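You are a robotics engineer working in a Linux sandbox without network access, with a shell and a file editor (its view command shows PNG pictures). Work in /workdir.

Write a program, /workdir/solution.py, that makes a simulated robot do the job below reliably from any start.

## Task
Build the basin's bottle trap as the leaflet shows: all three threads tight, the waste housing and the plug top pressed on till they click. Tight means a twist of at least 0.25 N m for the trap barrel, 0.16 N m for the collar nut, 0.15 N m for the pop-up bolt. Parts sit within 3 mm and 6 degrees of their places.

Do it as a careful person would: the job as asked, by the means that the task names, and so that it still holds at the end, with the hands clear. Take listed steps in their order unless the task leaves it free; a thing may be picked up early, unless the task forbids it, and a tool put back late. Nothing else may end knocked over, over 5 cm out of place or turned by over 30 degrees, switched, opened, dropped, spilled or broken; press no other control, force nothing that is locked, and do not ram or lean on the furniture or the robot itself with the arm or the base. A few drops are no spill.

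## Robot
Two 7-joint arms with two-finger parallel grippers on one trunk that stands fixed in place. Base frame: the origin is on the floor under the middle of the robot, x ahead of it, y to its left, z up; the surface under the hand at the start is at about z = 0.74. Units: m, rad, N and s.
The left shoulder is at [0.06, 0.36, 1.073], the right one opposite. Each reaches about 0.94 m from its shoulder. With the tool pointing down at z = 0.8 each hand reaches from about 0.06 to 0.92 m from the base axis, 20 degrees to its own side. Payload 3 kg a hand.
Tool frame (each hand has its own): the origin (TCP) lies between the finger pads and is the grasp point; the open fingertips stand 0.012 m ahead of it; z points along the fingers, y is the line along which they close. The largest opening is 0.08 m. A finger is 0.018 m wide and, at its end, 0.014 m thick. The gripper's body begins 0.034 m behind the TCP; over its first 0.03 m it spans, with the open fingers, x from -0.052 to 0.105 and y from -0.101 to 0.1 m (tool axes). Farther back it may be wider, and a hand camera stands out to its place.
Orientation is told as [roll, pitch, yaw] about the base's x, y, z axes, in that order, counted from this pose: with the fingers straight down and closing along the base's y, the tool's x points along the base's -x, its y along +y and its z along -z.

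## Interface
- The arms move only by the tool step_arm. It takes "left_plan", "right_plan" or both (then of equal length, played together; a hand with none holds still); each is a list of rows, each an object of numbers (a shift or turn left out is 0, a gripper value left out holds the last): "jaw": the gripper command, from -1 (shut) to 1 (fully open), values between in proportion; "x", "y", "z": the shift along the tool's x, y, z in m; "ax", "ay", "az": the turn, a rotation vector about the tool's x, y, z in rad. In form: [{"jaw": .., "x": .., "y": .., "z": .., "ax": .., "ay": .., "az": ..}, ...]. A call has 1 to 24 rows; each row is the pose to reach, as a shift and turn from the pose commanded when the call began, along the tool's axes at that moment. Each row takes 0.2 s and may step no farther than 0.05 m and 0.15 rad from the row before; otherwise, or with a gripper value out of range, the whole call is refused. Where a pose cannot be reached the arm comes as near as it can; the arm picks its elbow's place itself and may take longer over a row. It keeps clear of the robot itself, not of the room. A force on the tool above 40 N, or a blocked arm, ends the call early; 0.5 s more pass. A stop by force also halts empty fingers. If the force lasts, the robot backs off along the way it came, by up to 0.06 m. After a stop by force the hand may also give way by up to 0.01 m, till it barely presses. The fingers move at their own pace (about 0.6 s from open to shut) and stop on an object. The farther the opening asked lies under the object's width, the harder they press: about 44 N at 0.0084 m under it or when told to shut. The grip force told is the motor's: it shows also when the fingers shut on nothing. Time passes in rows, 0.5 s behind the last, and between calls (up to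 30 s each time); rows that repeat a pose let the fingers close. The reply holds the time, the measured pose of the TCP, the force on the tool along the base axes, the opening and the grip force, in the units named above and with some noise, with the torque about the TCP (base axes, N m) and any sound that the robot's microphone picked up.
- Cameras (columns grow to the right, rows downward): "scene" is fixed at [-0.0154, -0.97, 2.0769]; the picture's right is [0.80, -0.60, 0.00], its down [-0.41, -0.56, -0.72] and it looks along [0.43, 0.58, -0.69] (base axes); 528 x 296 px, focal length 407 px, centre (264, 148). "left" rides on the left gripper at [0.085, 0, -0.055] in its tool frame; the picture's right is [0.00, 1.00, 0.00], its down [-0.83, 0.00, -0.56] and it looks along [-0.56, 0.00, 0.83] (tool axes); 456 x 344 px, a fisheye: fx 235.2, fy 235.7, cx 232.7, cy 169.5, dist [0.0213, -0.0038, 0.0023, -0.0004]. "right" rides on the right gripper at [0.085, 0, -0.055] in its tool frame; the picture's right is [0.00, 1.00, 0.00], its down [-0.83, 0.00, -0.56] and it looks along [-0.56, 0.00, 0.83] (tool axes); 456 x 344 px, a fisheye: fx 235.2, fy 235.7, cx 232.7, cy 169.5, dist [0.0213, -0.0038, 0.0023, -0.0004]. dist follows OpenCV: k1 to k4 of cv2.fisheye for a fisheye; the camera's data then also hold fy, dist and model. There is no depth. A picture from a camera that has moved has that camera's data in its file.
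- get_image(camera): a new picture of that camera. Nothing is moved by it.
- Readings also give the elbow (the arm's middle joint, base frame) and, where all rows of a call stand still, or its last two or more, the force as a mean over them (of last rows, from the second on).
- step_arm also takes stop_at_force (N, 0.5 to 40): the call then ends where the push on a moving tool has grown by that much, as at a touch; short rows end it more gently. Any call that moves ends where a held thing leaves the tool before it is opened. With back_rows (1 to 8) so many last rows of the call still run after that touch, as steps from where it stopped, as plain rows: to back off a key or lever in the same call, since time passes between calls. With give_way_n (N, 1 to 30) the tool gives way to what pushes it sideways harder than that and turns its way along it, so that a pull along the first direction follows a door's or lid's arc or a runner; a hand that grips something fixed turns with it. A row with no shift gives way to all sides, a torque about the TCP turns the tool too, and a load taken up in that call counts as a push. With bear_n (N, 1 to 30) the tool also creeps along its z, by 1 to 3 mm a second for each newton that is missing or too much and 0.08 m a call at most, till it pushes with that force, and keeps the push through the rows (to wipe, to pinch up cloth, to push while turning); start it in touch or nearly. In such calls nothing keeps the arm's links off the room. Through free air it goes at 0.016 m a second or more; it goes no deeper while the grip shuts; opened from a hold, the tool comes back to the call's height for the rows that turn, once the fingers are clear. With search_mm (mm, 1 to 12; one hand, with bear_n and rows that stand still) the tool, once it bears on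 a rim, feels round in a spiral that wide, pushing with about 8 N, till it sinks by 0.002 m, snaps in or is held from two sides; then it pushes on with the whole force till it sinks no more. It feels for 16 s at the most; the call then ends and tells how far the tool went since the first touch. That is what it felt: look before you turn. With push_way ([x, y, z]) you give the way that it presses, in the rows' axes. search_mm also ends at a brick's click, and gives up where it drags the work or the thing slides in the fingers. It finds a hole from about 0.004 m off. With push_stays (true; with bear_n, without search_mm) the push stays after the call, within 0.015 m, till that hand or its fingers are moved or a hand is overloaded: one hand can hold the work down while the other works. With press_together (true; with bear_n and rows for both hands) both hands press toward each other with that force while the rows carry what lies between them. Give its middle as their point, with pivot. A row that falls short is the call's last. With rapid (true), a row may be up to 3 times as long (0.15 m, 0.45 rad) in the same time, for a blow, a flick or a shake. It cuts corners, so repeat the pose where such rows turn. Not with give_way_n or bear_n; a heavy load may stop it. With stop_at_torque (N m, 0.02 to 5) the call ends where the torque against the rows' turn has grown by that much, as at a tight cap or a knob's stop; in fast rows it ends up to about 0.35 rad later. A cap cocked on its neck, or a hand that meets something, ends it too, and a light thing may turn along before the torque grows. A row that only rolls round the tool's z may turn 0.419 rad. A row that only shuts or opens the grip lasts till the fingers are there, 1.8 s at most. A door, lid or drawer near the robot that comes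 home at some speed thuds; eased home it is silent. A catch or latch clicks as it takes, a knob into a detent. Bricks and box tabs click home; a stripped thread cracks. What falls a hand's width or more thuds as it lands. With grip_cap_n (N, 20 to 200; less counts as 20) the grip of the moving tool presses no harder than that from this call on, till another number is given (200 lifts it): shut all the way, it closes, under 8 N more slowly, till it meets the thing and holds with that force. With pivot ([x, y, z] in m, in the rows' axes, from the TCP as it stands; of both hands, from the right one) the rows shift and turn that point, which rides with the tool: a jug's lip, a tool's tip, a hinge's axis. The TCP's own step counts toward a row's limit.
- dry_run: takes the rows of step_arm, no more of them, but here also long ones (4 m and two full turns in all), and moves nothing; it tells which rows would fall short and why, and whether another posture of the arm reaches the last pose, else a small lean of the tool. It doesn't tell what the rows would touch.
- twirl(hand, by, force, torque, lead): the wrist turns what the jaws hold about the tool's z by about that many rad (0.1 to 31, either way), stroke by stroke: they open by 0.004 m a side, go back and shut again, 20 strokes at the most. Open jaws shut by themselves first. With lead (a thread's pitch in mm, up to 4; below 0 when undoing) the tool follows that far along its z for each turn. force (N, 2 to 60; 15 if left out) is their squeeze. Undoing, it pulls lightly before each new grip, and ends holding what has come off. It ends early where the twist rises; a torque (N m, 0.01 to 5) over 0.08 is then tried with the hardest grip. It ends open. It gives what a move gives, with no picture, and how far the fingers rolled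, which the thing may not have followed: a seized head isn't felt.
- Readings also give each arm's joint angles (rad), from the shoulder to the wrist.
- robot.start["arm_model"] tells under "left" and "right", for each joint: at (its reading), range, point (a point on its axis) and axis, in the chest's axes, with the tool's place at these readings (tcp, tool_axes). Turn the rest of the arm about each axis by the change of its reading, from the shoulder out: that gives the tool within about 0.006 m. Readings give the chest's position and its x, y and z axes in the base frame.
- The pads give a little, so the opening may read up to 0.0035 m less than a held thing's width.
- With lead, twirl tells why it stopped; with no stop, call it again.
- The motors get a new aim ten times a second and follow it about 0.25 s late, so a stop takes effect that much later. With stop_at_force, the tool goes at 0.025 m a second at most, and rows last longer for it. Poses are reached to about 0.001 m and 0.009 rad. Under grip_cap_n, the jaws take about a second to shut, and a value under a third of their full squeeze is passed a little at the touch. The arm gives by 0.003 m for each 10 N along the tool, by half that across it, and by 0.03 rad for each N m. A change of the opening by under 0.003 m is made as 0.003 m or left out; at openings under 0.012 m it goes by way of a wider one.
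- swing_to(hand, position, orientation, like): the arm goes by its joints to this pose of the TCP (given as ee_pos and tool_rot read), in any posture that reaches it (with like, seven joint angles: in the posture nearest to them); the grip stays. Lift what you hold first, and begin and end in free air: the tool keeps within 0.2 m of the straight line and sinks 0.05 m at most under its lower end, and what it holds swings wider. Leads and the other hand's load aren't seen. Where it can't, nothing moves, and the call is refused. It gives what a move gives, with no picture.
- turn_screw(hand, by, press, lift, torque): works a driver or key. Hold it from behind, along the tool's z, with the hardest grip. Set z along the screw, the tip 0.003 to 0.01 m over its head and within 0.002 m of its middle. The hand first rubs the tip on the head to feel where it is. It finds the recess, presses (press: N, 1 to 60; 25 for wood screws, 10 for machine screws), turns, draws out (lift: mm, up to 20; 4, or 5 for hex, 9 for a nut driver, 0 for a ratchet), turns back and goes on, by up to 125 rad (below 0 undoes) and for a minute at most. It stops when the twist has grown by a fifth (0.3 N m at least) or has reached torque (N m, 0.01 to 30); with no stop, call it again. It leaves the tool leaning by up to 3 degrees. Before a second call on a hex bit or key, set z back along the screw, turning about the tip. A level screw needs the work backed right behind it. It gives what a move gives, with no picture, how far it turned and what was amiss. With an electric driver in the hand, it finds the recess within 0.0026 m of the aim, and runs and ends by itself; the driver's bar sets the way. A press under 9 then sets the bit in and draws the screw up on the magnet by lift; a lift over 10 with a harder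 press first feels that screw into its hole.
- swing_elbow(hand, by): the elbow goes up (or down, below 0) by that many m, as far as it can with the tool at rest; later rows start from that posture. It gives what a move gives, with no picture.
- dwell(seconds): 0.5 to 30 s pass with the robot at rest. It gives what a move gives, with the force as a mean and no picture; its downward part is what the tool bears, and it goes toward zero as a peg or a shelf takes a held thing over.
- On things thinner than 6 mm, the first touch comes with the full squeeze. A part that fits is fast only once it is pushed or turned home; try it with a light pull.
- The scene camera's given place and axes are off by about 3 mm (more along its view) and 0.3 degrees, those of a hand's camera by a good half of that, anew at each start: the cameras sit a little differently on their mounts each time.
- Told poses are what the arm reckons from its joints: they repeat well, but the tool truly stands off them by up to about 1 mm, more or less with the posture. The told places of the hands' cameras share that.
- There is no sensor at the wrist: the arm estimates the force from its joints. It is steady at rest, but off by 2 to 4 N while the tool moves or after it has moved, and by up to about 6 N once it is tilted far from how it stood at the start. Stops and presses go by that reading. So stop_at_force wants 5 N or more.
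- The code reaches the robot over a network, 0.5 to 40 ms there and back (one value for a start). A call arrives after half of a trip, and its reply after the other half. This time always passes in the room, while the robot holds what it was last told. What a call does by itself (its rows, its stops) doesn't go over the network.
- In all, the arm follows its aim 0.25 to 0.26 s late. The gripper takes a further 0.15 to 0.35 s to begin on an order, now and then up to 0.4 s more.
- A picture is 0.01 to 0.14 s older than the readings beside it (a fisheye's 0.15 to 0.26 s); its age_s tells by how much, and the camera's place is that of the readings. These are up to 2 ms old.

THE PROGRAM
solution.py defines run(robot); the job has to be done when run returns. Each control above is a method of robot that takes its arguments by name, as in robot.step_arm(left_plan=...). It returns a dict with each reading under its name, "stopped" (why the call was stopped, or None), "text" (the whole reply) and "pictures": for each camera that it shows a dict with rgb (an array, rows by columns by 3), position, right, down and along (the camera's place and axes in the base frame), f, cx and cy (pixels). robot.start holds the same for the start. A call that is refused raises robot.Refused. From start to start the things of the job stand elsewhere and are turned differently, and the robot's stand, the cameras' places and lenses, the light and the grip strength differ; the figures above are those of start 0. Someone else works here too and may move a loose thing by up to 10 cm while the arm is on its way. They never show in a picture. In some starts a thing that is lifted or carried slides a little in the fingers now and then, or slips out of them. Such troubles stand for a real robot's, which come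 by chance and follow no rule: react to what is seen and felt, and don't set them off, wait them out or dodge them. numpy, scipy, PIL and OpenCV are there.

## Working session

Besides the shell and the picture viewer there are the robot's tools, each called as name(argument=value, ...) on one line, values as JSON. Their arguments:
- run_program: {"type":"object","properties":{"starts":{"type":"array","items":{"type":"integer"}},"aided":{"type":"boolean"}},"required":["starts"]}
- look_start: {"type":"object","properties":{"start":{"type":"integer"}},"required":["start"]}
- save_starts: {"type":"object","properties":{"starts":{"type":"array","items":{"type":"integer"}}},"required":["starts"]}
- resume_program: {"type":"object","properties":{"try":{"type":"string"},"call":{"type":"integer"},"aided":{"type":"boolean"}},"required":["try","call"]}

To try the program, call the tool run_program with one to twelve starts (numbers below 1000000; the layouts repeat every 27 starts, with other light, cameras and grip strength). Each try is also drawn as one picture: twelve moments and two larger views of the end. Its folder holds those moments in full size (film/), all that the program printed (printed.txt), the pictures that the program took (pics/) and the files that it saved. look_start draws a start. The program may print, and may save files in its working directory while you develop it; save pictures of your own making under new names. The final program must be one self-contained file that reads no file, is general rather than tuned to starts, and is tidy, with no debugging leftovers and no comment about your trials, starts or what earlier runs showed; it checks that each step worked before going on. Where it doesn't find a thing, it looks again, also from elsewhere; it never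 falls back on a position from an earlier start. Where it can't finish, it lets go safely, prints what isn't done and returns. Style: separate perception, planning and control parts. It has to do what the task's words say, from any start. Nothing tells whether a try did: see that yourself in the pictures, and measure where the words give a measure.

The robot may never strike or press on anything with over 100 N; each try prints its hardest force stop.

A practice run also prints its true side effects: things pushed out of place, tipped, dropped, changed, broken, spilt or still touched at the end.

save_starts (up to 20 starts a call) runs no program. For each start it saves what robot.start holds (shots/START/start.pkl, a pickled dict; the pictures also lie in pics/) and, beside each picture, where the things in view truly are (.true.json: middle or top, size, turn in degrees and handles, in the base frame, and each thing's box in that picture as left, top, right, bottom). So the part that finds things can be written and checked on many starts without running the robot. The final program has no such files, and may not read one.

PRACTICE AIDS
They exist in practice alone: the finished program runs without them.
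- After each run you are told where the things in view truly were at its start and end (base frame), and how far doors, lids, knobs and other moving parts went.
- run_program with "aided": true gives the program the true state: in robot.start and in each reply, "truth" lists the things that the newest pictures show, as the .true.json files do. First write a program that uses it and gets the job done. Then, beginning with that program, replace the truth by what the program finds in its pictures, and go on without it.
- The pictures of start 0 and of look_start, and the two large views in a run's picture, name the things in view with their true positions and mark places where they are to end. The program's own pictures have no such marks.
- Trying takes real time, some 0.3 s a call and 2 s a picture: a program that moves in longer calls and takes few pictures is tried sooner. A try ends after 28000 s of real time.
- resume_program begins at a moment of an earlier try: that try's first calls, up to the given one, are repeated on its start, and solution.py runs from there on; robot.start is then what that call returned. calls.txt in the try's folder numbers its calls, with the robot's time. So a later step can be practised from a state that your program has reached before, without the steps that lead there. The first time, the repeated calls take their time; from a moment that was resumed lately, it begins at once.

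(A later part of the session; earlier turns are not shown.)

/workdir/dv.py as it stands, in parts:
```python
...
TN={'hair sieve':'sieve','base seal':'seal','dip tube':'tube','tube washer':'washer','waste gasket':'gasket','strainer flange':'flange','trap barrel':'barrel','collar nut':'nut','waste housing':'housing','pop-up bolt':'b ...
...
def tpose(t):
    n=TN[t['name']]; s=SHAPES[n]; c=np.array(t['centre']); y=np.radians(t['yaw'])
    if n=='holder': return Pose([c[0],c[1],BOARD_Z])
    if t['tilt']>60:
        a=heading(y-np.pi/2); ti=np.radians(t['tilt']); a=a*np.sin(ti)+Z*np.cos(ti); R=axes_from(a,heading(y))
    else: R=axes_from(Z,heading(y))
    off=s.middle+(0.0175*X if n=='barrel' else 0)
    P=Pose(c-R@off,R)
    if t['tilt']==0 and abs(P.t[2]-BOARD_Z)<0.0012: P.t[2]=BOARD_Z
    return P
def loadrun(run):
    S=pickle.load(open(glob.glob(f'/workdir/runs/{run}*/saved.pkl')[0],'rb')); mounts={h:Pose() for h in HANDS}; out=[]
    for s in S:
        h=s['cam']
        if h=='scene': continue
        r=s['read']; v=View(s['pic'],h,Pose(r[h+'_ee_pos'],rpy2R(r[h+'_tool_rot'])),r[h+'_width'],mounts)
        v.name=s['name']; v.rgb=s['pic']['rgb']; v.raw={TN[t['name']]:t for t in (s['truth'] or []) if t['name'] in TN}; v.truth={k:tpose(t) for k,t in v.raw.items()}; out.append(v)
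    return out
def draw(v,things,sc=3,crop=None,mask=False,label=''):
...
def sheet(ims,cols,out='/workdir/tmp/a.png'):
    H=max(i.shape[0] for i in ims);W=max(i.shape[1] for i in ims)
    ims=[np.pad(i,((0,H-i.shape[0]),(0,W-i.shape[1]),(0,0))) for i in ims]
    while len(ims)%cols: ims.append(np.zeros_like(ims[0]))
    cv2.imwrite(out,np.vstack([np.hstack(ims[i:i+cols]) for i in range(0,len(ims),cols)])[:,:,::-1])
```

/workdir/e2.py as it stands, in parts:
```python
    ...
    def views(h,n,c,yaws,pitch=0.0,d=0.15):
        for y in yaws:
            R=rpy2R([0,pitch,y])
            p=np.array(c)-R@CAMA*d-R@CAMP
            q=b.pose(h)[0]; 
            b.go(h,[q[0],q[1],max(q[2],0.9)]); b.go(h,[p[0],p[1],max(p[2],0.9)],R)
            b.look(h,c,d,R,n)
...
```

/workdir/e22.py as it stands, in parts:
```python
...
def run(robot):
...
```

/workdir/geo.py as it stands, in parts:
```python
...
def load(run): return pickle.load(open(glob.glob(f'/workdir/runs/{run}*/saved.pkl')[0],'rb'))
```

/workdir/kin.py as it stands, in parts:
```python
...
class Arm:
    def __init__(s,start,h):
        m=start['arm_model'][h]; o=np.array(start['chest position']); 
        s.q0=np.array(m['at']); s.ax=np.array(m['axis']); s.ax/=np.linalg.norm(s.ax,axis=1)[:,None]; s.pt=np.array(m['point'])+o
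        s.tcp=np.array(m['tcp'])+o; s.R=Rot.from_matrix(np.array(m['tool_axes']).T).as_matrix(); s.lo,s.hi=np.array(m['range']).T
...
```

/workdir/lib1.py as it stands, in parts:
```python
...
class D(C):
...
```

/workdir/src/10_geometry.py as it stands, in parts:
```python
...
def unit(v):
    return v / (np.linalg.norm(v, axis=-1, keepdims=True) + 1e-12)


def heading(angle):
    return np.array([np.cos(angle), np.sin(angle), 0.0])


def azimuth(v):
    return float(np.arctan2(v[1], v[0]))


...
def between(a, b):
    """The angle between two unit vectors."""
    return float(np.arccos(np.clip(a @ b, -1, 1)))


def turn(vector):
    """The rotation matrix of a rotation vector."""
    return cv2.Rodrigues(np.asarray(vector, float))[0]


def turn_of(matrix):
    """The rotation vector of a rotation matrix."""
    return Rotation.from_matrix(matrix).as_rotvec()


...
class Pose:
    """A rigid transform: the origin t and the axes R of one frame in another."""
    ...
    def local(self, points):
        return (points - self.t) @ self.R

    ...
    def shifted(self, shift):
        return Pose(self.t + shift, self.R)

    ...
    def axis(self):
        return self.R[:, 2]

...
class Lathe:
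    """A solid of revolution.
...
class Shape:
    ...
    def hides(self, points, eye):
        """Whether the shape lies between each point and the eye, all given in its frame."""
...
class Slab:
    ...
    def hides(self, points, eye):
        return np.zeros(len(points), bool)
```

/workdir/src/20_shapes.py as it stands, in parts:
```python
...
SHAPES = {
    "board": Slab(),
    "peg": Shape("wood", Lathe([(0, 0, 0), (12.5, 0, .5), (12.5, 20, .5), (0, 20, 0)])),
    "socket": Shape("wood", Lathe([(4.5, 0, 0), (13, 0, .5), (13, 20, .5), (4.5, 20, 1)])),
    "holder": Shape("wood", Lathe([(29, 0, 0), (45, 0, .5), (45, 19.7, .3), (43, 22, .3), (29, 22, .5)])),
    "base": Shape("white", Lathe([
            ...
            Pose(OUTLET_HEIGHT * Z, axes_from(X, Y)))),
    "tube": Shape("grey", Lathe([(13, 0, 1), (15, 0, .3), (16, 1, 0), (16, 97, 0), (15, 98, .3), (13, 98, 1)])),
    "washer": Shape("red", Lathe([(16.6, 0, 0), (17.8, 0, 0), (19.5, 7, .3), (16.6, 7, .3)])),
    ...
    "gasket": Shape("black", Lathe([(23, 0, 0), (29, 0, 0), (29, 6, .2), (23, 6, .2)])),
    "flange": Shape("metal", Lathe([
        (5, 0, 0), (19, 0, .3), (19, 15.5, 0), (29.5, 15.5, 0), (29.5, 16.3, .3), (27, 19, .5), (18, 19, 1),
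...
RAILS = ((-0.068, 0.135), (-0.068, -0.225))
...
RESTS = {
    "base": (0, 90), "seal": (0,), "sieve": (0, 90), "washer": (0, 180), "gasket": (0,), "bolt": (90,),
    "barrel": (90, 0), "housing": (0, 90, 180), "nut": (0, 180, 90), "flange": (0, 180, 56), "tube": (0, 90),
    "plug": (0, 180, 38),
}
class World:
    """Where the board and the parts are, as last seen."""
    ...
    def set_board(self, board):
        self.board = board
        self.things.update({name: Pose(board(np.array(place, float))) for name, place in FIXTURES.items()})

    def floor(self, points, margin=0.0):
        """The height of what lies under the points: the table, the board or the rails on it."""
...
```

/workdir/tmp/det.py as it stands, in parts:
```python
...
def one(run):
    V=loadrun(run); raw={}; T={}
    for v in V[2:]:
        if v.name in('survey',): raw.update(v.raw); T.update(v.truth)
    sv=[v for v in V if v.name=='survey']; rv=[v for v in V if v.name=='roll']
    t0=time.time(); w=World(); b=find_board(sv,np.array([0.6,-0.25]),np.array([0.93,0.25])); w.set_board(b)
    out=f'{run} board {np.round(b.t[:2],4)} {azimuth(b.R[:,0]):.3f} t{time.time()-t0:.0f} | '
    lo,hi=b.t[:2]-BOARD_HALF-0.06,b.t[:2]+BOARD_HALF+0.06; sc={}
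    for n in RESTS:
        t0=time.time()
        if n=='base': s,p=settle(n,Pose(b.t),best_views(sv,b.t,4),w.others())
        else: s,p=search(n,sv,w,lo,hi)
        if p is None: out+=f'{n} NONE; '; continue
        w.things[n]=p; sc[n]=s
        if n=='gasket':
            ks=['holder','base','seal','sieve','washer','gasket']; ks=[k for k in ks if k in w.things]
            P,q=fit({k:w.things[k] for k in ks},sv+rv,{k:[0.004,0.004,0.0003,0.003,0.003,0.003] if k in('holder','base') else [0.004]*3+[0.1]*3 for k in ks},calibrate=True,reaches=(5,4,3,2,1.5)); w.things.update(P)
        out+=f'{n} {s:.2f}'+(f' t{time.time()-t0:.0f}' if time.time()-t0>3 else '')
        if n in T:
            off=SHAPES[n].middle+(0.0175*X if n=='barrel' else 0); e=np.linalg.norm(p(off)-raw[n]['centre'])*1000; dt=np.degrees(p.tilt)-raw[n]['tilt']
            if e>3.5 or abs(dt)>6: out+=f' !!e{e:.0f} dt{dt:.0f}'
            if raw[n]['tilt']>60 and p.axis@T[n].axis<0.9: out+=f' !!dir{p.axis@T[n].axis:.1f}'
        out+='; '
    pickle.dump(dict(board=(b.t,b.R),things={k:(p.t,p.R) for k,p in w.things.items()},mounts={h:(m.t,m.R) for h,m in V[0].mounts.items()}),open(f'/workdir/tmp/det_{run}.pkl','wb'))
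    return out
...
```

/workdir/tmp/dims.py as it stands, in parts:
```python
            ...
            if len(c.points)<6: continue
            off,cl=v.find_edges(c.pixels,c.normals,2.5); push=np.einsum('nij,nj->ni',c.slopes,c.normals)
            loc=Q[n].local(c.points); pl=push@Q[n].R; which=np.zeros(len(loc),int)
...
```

View /workdir/tmp/a.png

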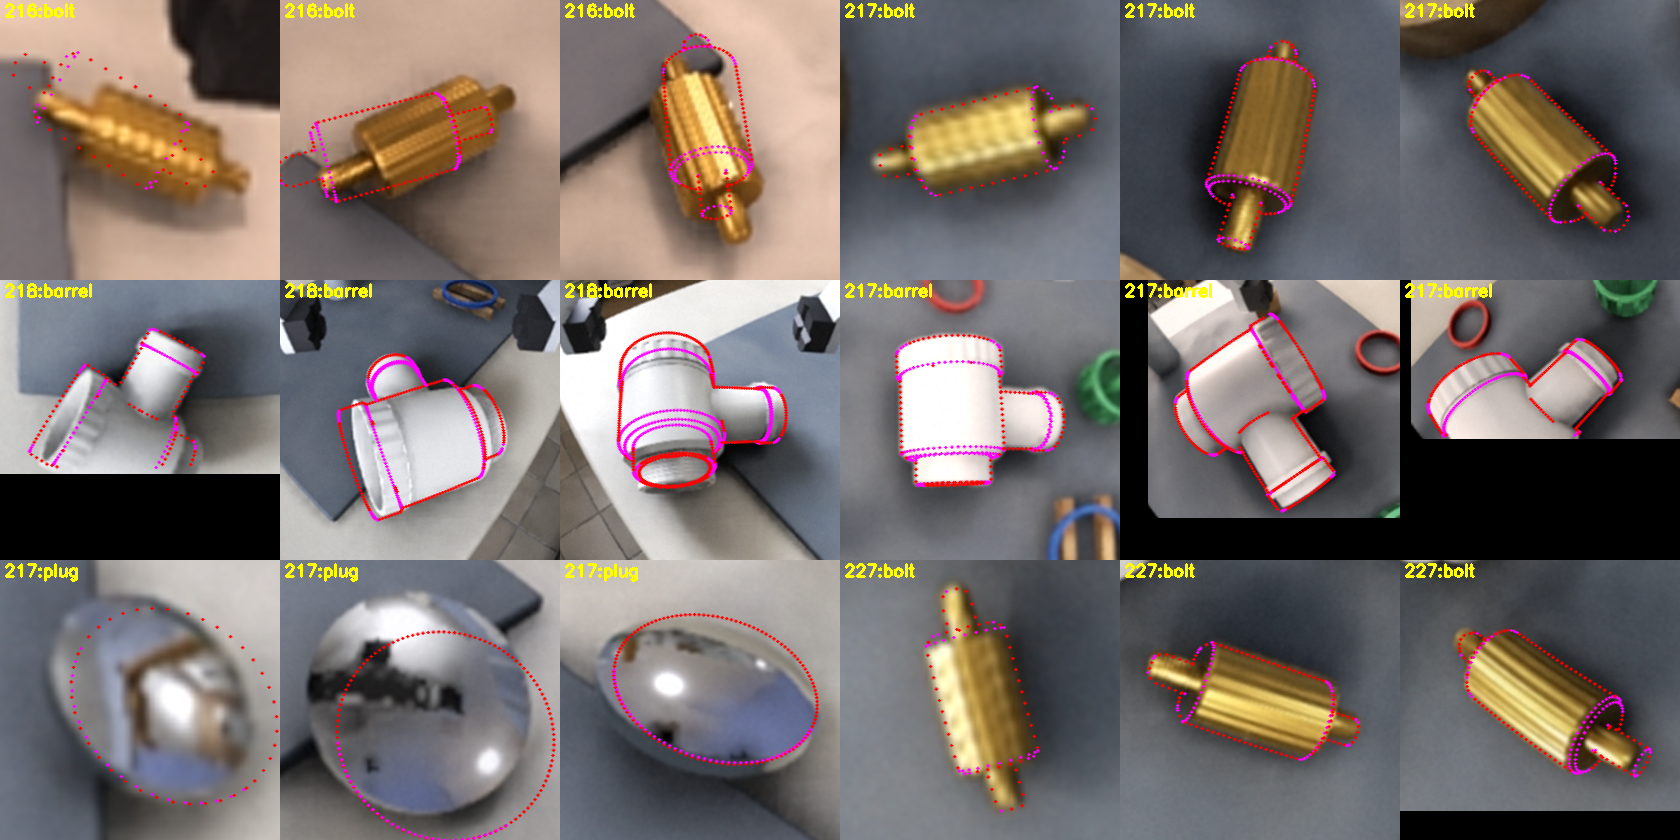

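```bash
cd /workdir; cat > src/30_perception.py <<'E'


# ======================================================================
# Perception
# ======================================================================

SURE, DOUBTFUL = 0.56, 0.36
TINTED = ("green", "blue", "red", "brass")
STILL = np.zeros((1, 3))


class View:
    """A hand camera's picture with the camera's model and the hand's pose."""

    BINS = 12

    def __init__(self, picture, hand, tool, opening, mounts):
        self.hand, self.tool, self.opening, self.mounts = hand, tool, opening, mounts
        u, _, v = np.linalg.svd(np.array([picture["right"], picture["down"], picture["along"]], float).T)
        self.told = Pose(picture["position"], u @ v)
        self.focal = np.array([picture["f"], picture.get("fy", picture["f"])])
        self.centre = np.array([picture["cx"], picture["cy"]])
        self.distortion = np.r_[picture["dist"][::-1], 1.0]
        image = cv2.GaussianBlur(np.asarray(picture["rgb"], np.float32), (0, 0), 0.6)
        self.size = image.shape[:2]
        self.open_to = self._sight_range()
        sample = image[self.open_to > 1][::5] + 10
        image /= np.median(sample / sample.mean(axis=1, keepdims=True), axis=0)
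        red, green, blue = np.moveaxis(image, 2, 0)
        self.light = (red + green + blue) / 3
        self.warm, self.leafy = (red - blue) / (3 * self.light + 30), (green - (red + blue) / 2) / (3 * self.light + 30)
        self._kept = {}

    @property
    def camera(self):
        return self.told @ self.mounts[self.hand]

    def project(self, points):
        p = self.camera.local(points)
        aside = np.sqrt(p[..., 0] ** 2 + p[..., 1] ** 2) + 1e-12
        angle = np.minimum(np.arctan2(aside, p[..., 2]), 1.6)
        scale = angle * np.polyval(self.distortion, angle * angle) / aside
        return p[..., :2] * scale[..., None] * self.focal + self.centre

    def slopes(self, points):
        """How the pixels move with the points: one 3 by 2 matrix a point."""
        return (self.project(points[:, None] + 1e-5 * np.eye(3)) - self.project(points)[:, None]) / 1e-5

    def _sight_range(self):
        """For each pixel, how far the view is free of the hand itself."""
        free = np.full(self.size, 9.0, np.float32)
        half = self.opening / 2
        blocks = [[(-0.01, 0.019, y, y + 0.021, -0.06, -0.035)] for y in np.arange(-0.105, 0.1, 0.021)]
        for side in (-1, 1):
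            pad = (-0.009, 0.009, side * half, side * (half + 0.013), -0.007, 0.012)
            knuckle = (-0.008, 0.008, side * (half + 0.005), side * (half + 0.016), -0.012, -0.005)
            root = (-0.008, 0.008, side * (half + 0.016), side * (half + 0.03), -0.04, -0.028)
            blocks += [[pad], [knuckle, root]]
        for boxes in blocks:
            corners = self.tool(np.array([(x, y, z) for b in boxes for x in b[:2] for y in b[2:4] for z in b[4:]]))
            hull = cv2.convexHull(np.rint(self.project(corners)).astype(np.int32))
            cv2.fillConvexPoly(free, hull, float(np.linalg.norm(corners - self.camera.t, axis=1).min()))
        v, u = np.indices(self.size)
        free[np.hypot((u - self.centre[0]) / self.focal[0], (v - self.centre[1]) / self.focal[1]) > 1.1] = 0
        free[[0, -1]], free[:, [0, -1]] = 0, 0
        return cv2.erode(free, np.ones((5, 5), np.uint8))

    def spots(self, points):
        """The flat index of each point's pixel, and whether the camera sees that far there."""
        pixels = (self.project(points) + 0.5).astype(np.int32)
        index = pixels[..., 1].clip(0, self.size[0] - 1) * self.size[1] + pixels[..., 0].clip(0, self.size[1] - 1)
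        ray = points - self.camera.t
        return index, self.open_to.take(index) ** 2 > np.einsum("...i,...i", ray, ray)

    def shows(self, points):
        return self.spots(points)[1]

    def _keep(self, key, make):
        if key not in self._kept:
            self._kept[key] = make()
        return self._kept[key]

    def features(self, tinted):
        """The picture's channels, weighted for a thing that stands out by its hue or by its brightness."""
        weights = (0.25, 150, 150) if tinted else (1, 80, 80)
        return self._keep(("features", tinted),
                          lambda: np.dstack([self.light, self.warm, self.leafy]) * np.float32(weights))

    def edge_maps(self, tinted):
        """How much each pixel's neighbourhood looks like an edge, for each direction of the edge's normal."""
        def make():
            gx, gy = (cv2.Sobel(self.features(tinted), cv2.CV_32F, *order) / 8 for order in ((1, 0), (0, 1)))
            xx, xy, yy = (gx * gx).sum(axis=2), (gx * gy).sum(axis=2), (gy * gy).sum(axis=2)
            strength, angle = np.sqrt(xx + yy), 0.5 * np.arctan2(2 * xy, xx - yy)
            v, u = np.indices(self.size, np.float32)
            sure = np.clip((strength - 1.5) / (8 if tinted else 5), 0, 1)
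            for side in (-1, 1):
                sure *= strength >= cv2.remap(strength, u + side * np.cos(angle), v + side * np.sin(angle),
                                              cv2.INTER_LINEAR)
            layers = [sure * np.maximum(np.cos(2 * angle - 2 * np.pi * k / self.BINS), 0) ** 3
                      for k in range(self.BINS)]
            maps = np.array([cv2.GaussianBlur(cv2.dilate(layer, np.ones((3, 3))), (0, 0), 0.8) for layer in layers])
            return (maps - 0.7 * np.roll(maps, self.BINS // 2, axis=0)).astype(np.float16)
        return self._keep(("edges", tinted), make)

    def colour_map(self, colour):
        """Which pixels may belong to a thing of this colour."""
        def make():
            warm, leafy = self.warm, self.leafy
            neutral = (np.abs(warm) < 0.09) & (np.abs(leafy) < 0.035)
            return {"green": leafy > 0.06, "blue": warm < -0.12, "red": (leafy < -0.05) & (warm > 0.06),
                    "brass": (warm > 0.13) & (leafy > 0.005), "wood": (warm > 0.08) & (np.abs(leafy) < 0.035),
                    "white": neutral & (self.light > 115), "black": self.light < 70, "neutral": neutral}[colour]
        return self._keep(colour, make)

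    def find_edges(self, pixels, normals, reach, tinted):
        """The offset of the likeliest edge along each normal and how clear it is."""
        offsets = np.arange(-reach - 1, reach + 1.01, 0.5)
        along = normals[:, ::-1] * (1, -1)
        profile = 0
        for aside in (-1, 0, 1):
            at = (pixels + aside * along)[:, None] + offsets[:, None] * normals[:, None]
            profile += cv2.remap(self.features(tinted), at.astype(np.float32), None, cv2.INTER_CUBIC) / 3
        slope = np.linalg.norm(profile[:, 2:] - profile[:, :-2], axis=2)
        low, mid, high = slope[:, :-2], slope[:, 1:-1], slope[:, 2:]
        offsets = offsets[2:-2]
        merit = ((mid >= low) & (mid > high)) * np.sqrt(mid) * np.exp(-0.7 * (offsets / reach) ** 2)
        n, best = np.arange(len(pixels)), merit.argmax(axis=1)
        low, mid, high = low[n, best], mid[n, best], high[n, best]
        fine = 0.25 * (high - low) / np.maximum(2 * mid - low - high, 1e-3)
        return offsets[best] + np.clip(fine, -0.5, 0.5), (merit[n, best] > 0) * np.clip((mid - 1.5) / 8, 0, 1)


class Contour:
    """The edges of a thing that a view should show."""

    def __init__(self, view, name, pose, others=(), spacing=3.0, clipped=True):
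        shape, eye = SHAPES[name], view.camera.t
        distance = np.linalg.norm(pose(shape.middle) - eye)
        stride = max(1, int(round(spacing * distance / view.focal[0] / Lathe.STEP)))
        points, tangents, weights, places = shape.edges(pose.local(eye), stride)
        points, tangents = pose(points), tangents @ pose.R.T
        seen = view.shows(points) if clipped else np.ones(len(points), bool)
        for other, place in others:
            if other != name:
                seen &= ~SHAPES[other].hides(place.local(points), place.local(eye))
        self.points, self.places, self.tinted = points[seen], places[seen], shape.colour in TINTED
        self.pixels, self.slopes = view.project(self.points), view.slopes(self.points)
        along = np.einsum("ni,nij->nj", tangents[seen], self.slopes)
        self.weights = weights[seen] * np.minimum(np.linalg.norm(along, axis=1) * distance / view.focal[0], 1)
        self.normals = unit(along[:, ::-1] * (1, -1))
        angles = np.arctan2(self.normals[:, 1], self.normals[:, 0])
        self.layers = np.rint(angles / np.pi * View.BINS).astype(int) % View.BINS * view.open_to.size


def fit(things, views, spreads, others=(), reaches=(4, 3, 2, 1.5, 1.5), calibrate=False):
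    """Moves the things' poses, and with calibrate the cameras' mounts, till their edges meet the pictures'.

    spreads holds, for each thing, how far its shift and turn may lie off the first guess, by base axes.
    Returns the new poses and, for each thing, the share of its edges that were found.
    """
    names, poses, mounts = list(things), dict(things), views[0].mounts
    size, first_mount = 6 * (len(names) + len(HANDS)), 6 * len(names)
    mount_spread = [0.002, 0.002, 0.003, 0.003, 0.003, 0.003] if calibrate else [1e-9] * 6
    stiffness = np.r_[np.concatenate([spreads[n] for n in names]), np.tile(mount_spread, len(HANDS))] ** -2.0
    drift = np.zeros(size)
    if calibrate:
        drift[first_mount:] = np.concatenate([np.r_[mounts[h].t, turn_of(mounts[h].R)] for h in HANDS])
    for reach in reaches:
        blocks = []
        for k, name in enumerate(names):
            middle = poses[name](SHAPES[name].middle)
            for view in views:
                contour = Contour(view, name, poses[name], [*poses.items(), *others])
                if len(contour.points) < 6:
                    continue
                offset, clear = view.find_edges(contour.pixels, contour.normals, reach, contour.tinted)
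                push = np.einsum("nij,nj->ni", contour.slopes, contour.normals)
                row, camera, m = np.zeros((len(push), size)), view.camera, first_mount + 6 * HANDS.index(view.hand)
                row[:, 6 * k:6 * k + 6] = np.c_[push, np.cross(contour.points - middle, push)]
                row[:, m:m + 6] = -np.c_[push @ camera.R, np.cross(contour.points - camera.t, push) @ camera.R]
                blocks.append((row, offset, contour.weights * clear, contour.weights, np.full(len(push), k)))
        if not blocks:
            return poses, dict.fromkeys(names, 0.0)
        rows, offsets, weights, wanted, owners = (np.concatenate(column) for column in zip(*blocks))
        step = np.zeros(size)
        for width in (reach, reach / 2, reach / 3, reach / 3):
            trust = weights / (1 + ((offsets - rows @ step) / width) ** 2) ** 2
            step = np.linalg.solve((rows.T * trust) @ rows + np.diag(stiffness),
                                   rows.T @ (trust * offsets) - stiffness * drift)
        drift += step
        for name, change in zip(names, step.reshape(-1, 6)):
            poses[name] = poses[name].turned(change[3:], poses[name](SHAPES[name].middle)).shifted(change[:3])
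        if calibrate:
            for hand, change in zip(HANDS, step[first_mount:].reshape(-1, 6)):
                mounts[hand] = mounts[hand] @ Pose(change[:3], turn(change[3:]))
    met = np.minimum(2 * weights, wanted) * np.exp(-0.5 * ((offsets - rows @ step) / 0.7) ** 2)
    return poses, {n: met[owners == k].sum() / (wanted[owners == k].sum() + 3) for k, n in enumerate(names)}


def colour_share(name, pose, views, shifts=STILL):
    """For each shift of the pose, the share of the thing's skin in view that has its colour."""
    shape, matching, in_view = SHAPES[name], 0, 1
    for view in views:
        eye = pose.local(view.camera.t)
        points = shape.skin[(unit(eye - shape.skin) * shape.normals).sum(axis=1) > 0.4]
        points = points[np.linspace(0, len(points) - 1, 24).astype(int)]
        index, seen = view.spots(pose(points[~shape.hides(points, eye)]) + shifts[:, None])
        matching += (seen & view.colour_map(shape.colour).take(index)).sum(axis=1)
        in_view += seen.sum(axis=1)
    return matching / in_view


def edge_score(name, pose, views, shifts=STILL, turns=STILL, others=(), spacing=3.0):
    """How well the pictures' edges bear out the pose, for each small turn (rows) and each shift (columns)."""
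    middle, turns = pose(SHAPES[name].middle), Rotation.from_rotvec(turns).as_matrix()
    found, sought, whole = 0, 0, 1e-9
    for view in views:
        contour = Contour(view, name, pose, others, spacing, clipped=False)
        turned = np.einsum("kij,nj->kni", turns, contour.points - middle) + middle
        index, seen = view.spots(turned[:, None] + shifts[:, None])
        found += (seen * view.edge_maps(contour.tinted).take(index + contour.layers)) @ contour.weights
        sought, whole = sought + seen @ contour.weights, max(whole, contour.weights.sum())
    return found / (sought + 0.15 * whole)


def colour_factor(share):
    return np.clip(share / 0.4 - 0.4, 0, 1)


def lattice(steps, counts):
    """Vectors that are sums of whole multiples of the steps, up to the counts either way."""
    multiples = np.stack(np.meshgrid(*[np.arange(-n, n + 1) for n in counts]), axis=-1)
    return multiples.reshape(-1, len(counts)) @ np.array(steps)


def sharpen(name, pose, views, others, shift, twist):
    """Tries poses round a guess, twice and finer the second time; shift and twist are the first steps."""
    for scale, spacing in ((1.0, 7.0), (0.4, 5.0)):
        turns = lattice(pose.R.T * twist * scale, (2, 2, 0) if SHAPES[name].round else (2, 1, 1))
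        shifts = lattice(np.eye(3) * shift * scale, (3, 3, 2) if scale == 1 else (2, 2, 2))
        score = edge_score(name, pose, views, shifts, turns, others, spacing)
        score *= 1 - 0.01 * np.linalg.norm(turns, axis=1)[:, None] / twist
        k, m = np.unravel_index(score.argmax(), score.shape)
        pose = pose.turned(turns[k], pose(SHAPES[name].middle)).shifted(shifts[m])
    return pose


def settle(name, guess, views, others, spread=(0.004,) * 3 + (0.15,) * 3, reaches=(3, 2.5, 2, 1.5, 1.5)):
    """Fits one thing from a guess. Returns how well the pictures bear the result out, and the pose."""
    poses, met = fit({name: guess}, views, {name: spread}, others, reaches)
    pose = poses[name]
    edges = max(edge_score(name, pose, views, others=others)[0, 0], 0)
    return float(np.sqrt(met[name] * edges * colour_factor(colour_share(name, pose, views)[0]))), pose


def best_views(views, point, count):
    """The nearest of the views that have the point in their picture."""
    near = [v for v in views if between(unit(point - v.camera.t), v.camera.axis) < 1.0]
    return sorted(near, key=lambda v: np.linalg.norm(point - v.camera.t) + 0.1 * (not v.shows(point)))[:count]


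def resting_poses(name, tilt):
    """The thing's poses on a floor at height 0 with its middle over the origin, for a tilt in degrees."""
    shape, level = SHAPES[name], tilt in (0, 180)
    rolls = (0,) if shape.round or level else (np.pi / 2 - 0.19, 0.19 - np.pi / 2)
    for yaw in np.linspace(0, 2 * np.pi, 1 if shape.round and level else 24, endpoint=False):
        for roll in rolls:
            R = turn(yaw * Z) @ turn(np.radians(tilt) * Y) @ turn(roll * Z)
            middle = R @ shape.middle
            yield Pose([-middle[0], -middle[1], -(shape.skin @ R[2]).min()], R)


def is_possible(name, pose, world):
    """Whether a thing could rest so: on the floor, and not within another."""
    skin = pose(SHAPES[name].skin)
    above, near = skin[:, 2] - world.floor(skin, -0.004), skin[:, 2] - world.floor(skin, 0.004)
    if above.min() < -0.006 or near.min() > 0.012:
        return False
    return all((SHAPES[other].distance(place.local(skin)) < -0.001).mean() < 0.03
               for other, place in world.others(name))


def patches(name, rest, views, world, low, high):
    """Splits the bounds into patches: a centre, its views and the shifts from it at which the colour fits.

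    Patches with much of the thing's colour on the board come first.
    """
    counts = np.ceil((high - low) / 0.11).astype(int)
    size, found = (high - low) / counts, []
    step = 0.003 if SHAPES[name].round and abs(rest.axis[2]) > 0.99 else 0.005
    grid = lattice([step * X, step * Y], (size / 2 / step + 1).astype(int))
    for index in np.ndindex(*counts):
        centre = np.r_[low + (np.array(index) + 0.5) * size, BOARD_Z]
        near = best_views(views, centre, 3)
        if near:
            shifts = grid + (world.floor(centre + grid) - BOARD_Z)[:, None] * Z
            share = colour_share(name, rest.shifted(centre), near, shifts)
            for other, _ in world.others(name):
                share *= np.linalg.norm((centre + shifts - world.middle(other))[:, :2], axis=1) > 0.022
            if share.max() > 0.22:
                hope = (share ** 4 * np.where(shifts[:, 2] < -0.004, 0.02, 1)).sum()
                found.append((hope, centre, near, shifts[share > 0.22]))
    return [patch[1:] for patch in sorted(found, key=lambda patch: -patch[0])]


def guesses_in(name, rests, patch):
    """The likeliest poses in a patch, with their scores."""
    centre, near, shifts = patch
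    found = []
    for rest in rests:
        pose = rest.shifted(centre)
        score = edge_score(name, pose, near, shifts, spacing=5.0)[0] * colour_factor(colour_share(name, pose, near, shifts))
        for _ in range(2):
            best = score.argmax()
            found.append((score[best], pose.shifted(shifts[best])))
            score = score * (np.linalg.norm(shifts - shifts[best], axis=1) > 0.015)
    return sorted(found, key=lambda guess: -guess[0])[:4]


def search(name, views, world, low, high, tilts=None):
    """Looks for a thing that rests with its middle within the bounds. Returns the best score and pose."""
    best, others = (0.0, None), world.others(name)
    for tilt in tilts or RESTS[name]:
        rests = list(resting_poses(name, tilt))
        todo, guesses = patches(name, rests[0], views, world, low, high), []
        while todo:
            count = len(todo) if len(rests) == 1 else 1 if best[0] == 0 and len(todo) > 12 else 3
            guesses += [guess for patch in todo[:count] for guess in guesses_in(name, rests, patch)]
            todo, guesses = todo[count:], sorted(guesses, key=lambda guess: -guess[0])
            for _ in range(6 if len(rests) == 1 or not todo else 2):
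                if not guesses or guesses[0][0] < max(0.07, 0.25 * best[0]):
                    break
                guess = guesses.pop(0)[1]
                near = best_views(views, guess(SHAPES[name].middle), 4)
                score, pose = settle(name, sharpen(name, guess, near[:3], others, 0.003, 0.16), near, others)
                if score > best[0] and is_possible(name, pose, world):
                    best = (score, pose)
            if best[0] > SURE:
                return best
    return best


def find_board(views, low, high):
    """The board's pose, from the holder in its middle and its outline; None if it isn't seen."""
    score, holder = search("holder", views, World(), low, high, (0,))
    if score < 0.3:
        return None
    guesses = [Pose([*holder.t[:2], BOARD_Z], turn(yaw * Z)) for yaw in np.arange(-0.6, 0.6, 0.008)]
    board = max(guesses, key=lambda guess: edge_score("board", guess, views)[0, 0])
    board = fit({"board": board}, views, {"board": [0.002, 0.002, 1e-6, 1e-6, 1e-6, 0.02]})[0]["board"]
    return Pose([*holder.t[:2], BOARD_Z], board.R)
E
sed -i 's/Shape("grey"/Shape("neutral"/; s/Shape("metal"/Shape("neutral"/' src/20_shapes.py
python - <<'E'
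s=open('/workdir/dv.py').read()
s=s.replace("a=heading(y-np.pi/2); ti","a=heading(y-np.pi/2)*(-1 if n=='bolt' else 1); ti"); open('/workdir/dv.py','w').write(s)
s=open('/workdir/tmp/det.py').read()
s=s.replace("-BOARD_HALF-0.06,b.t[:2]+BOARD_HALF+0.06","-BOARD_HALF-0.09,b.t[:2]+BOARD_HALF+0.09")
a=s.index("        if n=='gasket':"); b=s.index("        out+=f'{n} {s:.2f}'")
s=s[:a]+s[b:]
s=s.replace("    lo,hi=","""    ks={'holder':w.things['holder'],'base':Pose(b.t)}
    for n,r in zip(('seal','gasket'),RAILS):
        s,p=search(n,sv,w,b.t[:2]+r-0.03,b.t[:2]+r+0.03)
        if s>DOUBTFUL: ks[n]=p
    P,q=fit(ks,sv+rv,{k:[0.004,0.004,0.0005,0.003,0.003,0.003] if k in('holder','base') else [0.004]*3+[0.1]*3 for k in ks},calibrate=True,reaches=(6,5,4,3,2,1.5))
    b=Pose([*P['holder'].t[:2],BOARD_Z],b.R); w.set_board(b); out+=f'cal {np.round(P["holder"].t*1000,1)} '
    lo,hi=""").replace("out=f'{run} board {np.round(b.t[:2],4)} {azimuth(b.R[:,0]):.3f} t{time.time()-t0:.0f} | '","out=f'{run[9:]} '").replace("{n} {s:.2f}","{n[:4]} {s*100:.0f}").replace("t0>3","t0>6")
open('/workdir/tmp/det.py','w').write(s)
E
time python tmp/det.py $(cd runs; ls -d 031*)
```

```text
216 cal [740.   70.1 747.8] base 66; seal 60; siev 57; wash 63; gask 61; bolt 57 !!dir-1.0; barr 63; hous 70; nut 76; flan 74; tube 57; plug 73; 
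217 cal [739.9 -30.5 748.1] base 71; seal 60; siev 56; wash 65; gask 65; bolt 63 !!dir-1.0; barr 60 t14; hous 62; nut 74; flan 70; tube 70; plug 59; 
218 cal [740.7 -30.9 748. ] base 74; seal 63; siev 70; wash 70 !!e1 dt8; gask 72; bolt 65 !!dir-1.0; barr 50 t117 !!e34 dt0; hous 67; nut 83; flan 71; tube 71; plug 73; 
219 cal [740.4  68.9 748.1] base 72; seal 67; siev 65; wash 66 !!e2 dt7; gask 73; bolt 63 !!dir-1.0; barr 66 t7; hous 70; nut 81; flan 75; tube 70; plug 76; 
220 cal [741.1 -28.9 748.2] base 68; seal 59; siev 57; wash 63 !!e1 dt7; gask 69; bolt 57; barr 58 t12; hous 69; nut 80; flan 70; tube 76; plug 68 !!e4 dt1; 
221 cal [739.5 -30.7 747.8] base 71; seal 67; siev 61; wash 65 !!e1 dt9; gask 65; bolt 63 !!dir-1.0; barr 60; hous 72; nut 78; flan 67; tube 78; plug 67; 
222 cal [740.1 -30.7 747.9] base 73; seal 62; siev 57; wash 65; gask 69; bolt 55; barr 58 t15; hous 63; nut 78; flan 64; tube 74; plug 58; 
223 cal [741.3  19.2 747.9] base 70; seal 66; siev 59; wash 68 !!e1 dt8; gask 61; bolt 61 !!dir-1.0; barr 63 t9 !!e6 dt0; hous 64; nut 75; flan 68; tube 75; plug 71 !!e4 dt1; 
224 cal [740.4 -31.3 747.9] base 74; seal 66; siev 60; wash 52 !!e1 dt137; gask 69; bolt 60 !!dir0.4; barr 56 t120; hous 69; nut 77; flan 76; tube 68; plug 64; 
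225 cal [741.4 -31.  748.2] base 72; seal 63; siev 54; wash 64 !!e1 dt7; gask 71; bolt 61 !!dir-0.1; barr 58; hous 68; nut 80; flan 71; tube 72; plug 72; 
226 cal [739.8 -31.5 747.5] base 70; seal 63; siev 65; wash 71; gask 66; bolt 58 !!dir-1.0; barr 53 t109; hous 69; nut 81; flan 64; tube 71; plug 64 !!e5 dt1; 
227 cal [740.9 -31.1 747.8] base 73; seal 64; siev 62; wash 66 !!e1 dt7; gask 68; bolt 60 !!dir-1.0; barr 57 t32; hous 68; nut 78; flan 68; tube 62 t9 !!dir-1.0; plug 73 !!e4 dt0; 
real	5m57.484s
user	11m1.529s
sys	0m16.801s
```

```bash
cd /workdir; sed -i 's/"washer": (0, 180)/"washer": (0,)/; s/"barrel": (90, 0)/"barrel": (90, 105, 0)/' src/20_shapes.py
cat > tmp/dims.py <<'E'
import os; os.environ['OMP_NUM_THREADS']=os.environ['OPENBLAS_NUM_THREADS']='1'
import sys; sys.path.insert(0,'/workdir')
from dv import *
np.set_printoptions(precision=2,suppress=True,linewidth=170)
ACC={}; ERR={}; ims=[]
for st in range(216,228):
    run=f'031_start{st}'; V=loadrun(run); D=pickle.load(open(f'/workdir/tmp/det_{run}.pkl','rb'))
    V[0].mounts.update({h:Pose(*m) for h,m in D['mounts'].items()}); P={k:Pose(*p) for k,p in D['things'].items()}
    raw={}
    for v in V: raw.update(v.raw)
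    for n in P:
        if (st,n) in((218,'barrel'),(224,'washer')): continue
        vs=[v for v in V if TN.get(v.name[6:])==n] or best_views(V[8:],P[n].t,2)
        if len(vs)<2: continue
        flat=n not in raw or raw[n]['tilt']==0
        g=Pose(P[n].t) if flat else P[n]
        g=sharpen(n,g,vs,P.items(),0.001,0.001 if flat else 0.04)
        sc,Q=settle(n,g,vs,P.items(),[0.003]*3+[0.002 if flat else 0.1]*3)
        if n=='bolt':
            m=Q(SHAPES[n].middle); s2,Q2=settle(n,Q.turned(np.pi*Q.R[:,0],m),vs,P.items()); print(st,'bolt %.2f flipped %.2f'%(sc,s2))
            if s2>sc: Q=Q2
            if st<222:
                for v in vs: r=0.036/np.linalg.norm(m-v.camera.t)*235; ims.append(draw(v,{} if len(ims)%2 else {n:Q},200/r,(m,r),label=str(st)))
        elif flat and n in raw and n!='holder':
            for v in vs:
                s1,Q1=settle(n,Q,[v],P.items(),[0.003]*3+[0.002]*3); ERR.setdefault(n,[]).append(np.r_[(Q1.t-Q.t)@v.tool.R*1000,(Q.t[2]-(raw[n]['foot_top_z'][0]))*1000,s1])
        for v in vs:
            c=Contour(v,n,Q,P.items(),spacing=2)
            if len(c.points)<6: continue
            off,cl=v.find_edges(c.pixels,c.normals,2.5,c.tinted); push=np.einsum('nij,nj->ni',c.slopes,c.normals)
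            loc=Q.local(c.points); pl=push@Q.R; which=np.zeros(len(loc),int)
            if n=='barrel': which=(np.abs(SHAPES[n].lathes[1].distance(loc))<np.abs(SHAPES[n].lathes[0].distance(loc))).astype(int)
            for li,L in enumerate(SHAPES[n].lathes):
                m=which==li; l=L.frame.local(loc[m]); p=pl[m]@L.frame.R; rad=unit(l*[1,1,0])
                ACC.setdefault((n,li),[]).append(np.c_[c.places[m],(p*rad).sum(1)/1000,p[:,2]/1000,off[m],cl[m],c.weights[m]])
for (n,li),a in ACC.items():
    a=np.concatenate(a); L=SHAPES[n].lathes[li]; s=f'{n}{li}: '
    for k in range(len(L.r)):
        for lim in (0,1):
            m=(np.abs(a[:,0]-k)<1e-6) if lim==0 else (a[:,0]>k+1e-6)&(a[:,0]<k+1)
            if m.sum()<60: continue
            b=a[m]; x=np.zeros(2)
            for w in (2,1,0.7,0.5,0.5,0.5):
                t=b[:,4]/(1+((b[:,3]-b[:,1:3]@x)/w)**2)**2; x=np.linalg.solve((b[:,1:3].T*t)@b[:,1:3]+np.diag([5,1e6 if lim else 5]),b[:,1:3].T@(t*b[:,3]))
            inl=(b[:,4]*(np.abs(b[:,3]-b[:,1:3]@x)<0.7)).mean()
            s+=(f'[w{x[0]:+.1f} {inl:.1f}] ' if lim else f'({L.r[k]*1000:g},{L.z[k]*1000:g} {x[0]:+.1f},{x[1]:+.1f} q{inl:.1f}) ')
    if len(sys.argv)<2 or n in sys.argv: print(s)
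for n,e in ERR.items(): e=np.array(e); print(f'{n:8s} mean',e.mean(0),'sd',e.std(0),'min score %.2f'%e[:,4].min())
sheet(ims,4)
E
time python tmp/dims.py
```

```text
216 bolt 0.56 flipped 0.53
217 bolt 0.60 flipped 0.61
218 bolt 0.61 flipped 0.57
219 bolt 0.56 flipped 0.55
220 bolt 0.57 flipped 0.57
221 bolt 0.58 flipped 0.62
222 bolt 0.51 flipped 0.51
223 bolt 0.60 flipped 0.56
224 bolt 0.61 flipped 0.57
225 bolt 0.58 flipped 0.62
226 bolt 0.55 flipped 0.52
227 bolt 0.62 flipped 0.58
holder0: (29,0 -0.0,+0.0 q0.4) (45,0 -0.0,-0.1 q0.5) [w-0.1 0.6] (45,19.7 -0.1,-0.1 q0.5) (43,22 -0.0,+0.2 q0.5) (29,22 -0.0,+0.2 q0.4) 
peg0: (12.5,0 -0.0,-0.8 q0.7) [w-0.0 0.7] (12.5,20 -0.3,+0.8 q0.6) 
socket0: (13,0 -0.1,+0.2 q0.8) [w-0.0 0.8] (13,20 +0.0,-0.1 q0.9) (4.5,20 -0.1,+0.1 q0.9) 
base0: [w+0.2 0.9] (28,41.5 -0.2,+0.8 q0.7) (25,42 +0.1,+0.0 q0.7) [w+0.1 0.6] (25,55 +0.0,+0.0 q0.9) (24.2,56 +0.1,+0.1 q0.6) (22.5,56 -0.0,-0.1 q0.8) (22.5,4 -0.4,-0.3 q0.3) 
seal0: (25.3,0 -0.3,+2.0 q0.7) (29,0 +0.1,+0.7 q0.6) [w+0.2 0.6] (29,5 +0.1,-0.2 q0.7) (25.3,5 -0.5,+0.1 q0.6) 
sieve0: (20,0 +0.5,-0.9 q0.4) [w+0.3 0.5] (21,19 +0.2,+0.1 q0.3) (21,22 +0.2,-0.0 q0.5) (18.2,22 -0.2,+0.1 q0.6) [w-0.3 0.4] (4,57 +0.0,+0.0 q0.1) (3,58 +0.2,+0.0 q0.1) 
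washer0: (16.6,0 -0.3,+0.9 q0.6) (17.8,0 +0.4,-0.1 q0.2) [w+0.9 0.4] (19.5,7 +0.4,-0.6 q0.8) (16.6,7 -0.2,-0.0 q0.6) 
gasket0: (23,0 +0.4,+1.2 q0.7) (29,0 -0.1,+0.5 q0.8) [w+0.0 0.8] (29,6 -0.1,-0.0 q0.8) (23,6 +0.4,+0.2 q0.7) 
bolt0: (2.5,0 -0.0,+0.4 q0.3) [w-0.0 0.6] (9,11 -0.2,+0.3 q0.3) (11,13 -0.3,+0.0 q0.4) [w-0.0 0.7] (11,47 -0.3,+0.1 q0.5) (10,48 -0.2,-0.1 q0.5) [w-0.0 0.7] (3.8,60 -0.3,+0.3 q0.5) 
barrel0: (26,0 +0.2,-0.1 q0.7) (28.4,0 +0.1,-0.0 q0.7) (29,0.6 +0.1,-0.1 q0.7) [w+0.2 0.8] (29,13 -0.2,-0.6 q0.5) (27.5,13.5 +0.2,-0.8 q0.5) [w-0.1 0.8] (27.5,55.5 -0.2,-0.3 q0.6) [w-0.0 0.7] (24.3,58 -0.0,+0.2 q0.6) (20,58 -0.2,+0.0 q0.6) [w+0.3 0.8] (20,71.2 +0.2,+0.1 q0.6) (19.2,72 +0.1,+0.3 q0.6) (17.4,72 +0.5,+0.2 q0.5) 
barrel1: (16,23 +0.0,-0.1 q0.1) [w-0.2 0.3] (16,54 +0.2,-0.0 q0.2) (17,54 -0.2,-0.1 q0.2) [w-0.1 0.2] (17,63 -0.2,+0.1 q0.3) (16,64 -0.2,-0.0 q0.4) (13,64 -0.1,-0.0 q0.6) 
housing0: (16.5,0 +0.0,-0.1 q0.3) (20,0 -0.0,+0.0 q0.6) (28,17.4 -0.0,+0.8 q0.8) [w+0.1 0.9] (28,37 +0.1,+0.3 q0.7) (27.2,38 +0.6,-0.3 q0.7) (22.5,38 +0.0,-0.6 q0.4) [w+0.1 0.4] (22.5,42 +0.3,-0.2 q0.4) (20.5,42 +0.1,-0.3 q0.8) 
nut0: (21,0 +0.0,+0.2 q0.7) (25,0 -0.1,+0.0 q0.8) [w+0.0 0.8] (25,20 -0.4,+0.4 q0.9) (24.2,21 +0.0,-0.0 q0.8) (16.5,21 -0.2,-0.1 q1.0) (16.5,18.5 -0.1,+2.1 q0.9) 
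flange0: (5,0 +0.6,+1.0 q0.5) (29.5,15.5 -0.0,+0.5 q0.8) (29.5,16.3 +0.0,-0.2 q0.7) [w+0.1 0.9] (27,19 +0.0,+0.1 q0.9) (18,19 -0.1,-0.1 q0.9) (17,18 +0.9,+0.9 q0.8) (17,2.5 -0.5,-0.2 q0.4) (5,2.5 +0.1,+0.4 q0.9) 
tube0: (15,0 +0.1,-0.1 q0.8) (16,1 +0.0,+0.1 q0.6) [w+0.1 0.6] (16,97 +0.1,-0.0 q0.6) (15,98 +0.0,+0.1 q0.5) (13,98 -0.1,-0.0 q0.9) 
plug0: (29,13.3 -0.0,+0.4 q0.7) (29,14 +0.0,-0.1 q0.7) 
base     mean [ 0.14  0.07 -0.12 -0.16  0.54] sd [0.26 0.09 0.28 0.39 0.09] min score 0.38
seal     mean [-0.23  0.09  0.3  -0.03  0.62] sd [0.42 0.18 0.52 0.46 0.05] min score 0.49
sieve    mean [ 0.44  0.1  -0.64  2.17  0.5 ] sd [0.77 0.28 1.09 1.23 0.08] min score 0.37
washer   mean [ 0.7   0.01 -0.73 -0.07  0.63] sd [0.91 0.18 1.03 0.61 0.07] min score 0.47
gasket   mean [-0.32  0.02  0.35 -0.45  0.64] sd [0.26 0.08 0.22 0.34 0.02] min score 0.59
housing  mean [ 0.45  0.1  -0.42  0.15  0.56] sd [0.34 0.1  0.28 0.49 0.08] min score 0.38
nut      mean [-0.31  0.11  0.38 -0.06  0.73] sd [0.22 0.13 0.31 0.31 0.03] min score 0.67
flange   mean [-0.16  0.1   0.2  -0.23  0.72] sd [0.32 0.12 0.42 0.23 0.02] min score 0.68
tube     mean [-0.06  0.06 -0.01 -0.43  0.7 ] sd [0.61 0.12 0.67 0.69 0.07] min score 0.54
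plug     mean [-0.19  0.05  0.19  3.02  0.68] sd [0.34 0.09 0.33 0.41 0.04] min score 0.59
real	1m14.232s
user	1m10.021s
sys	0m4.030s
```

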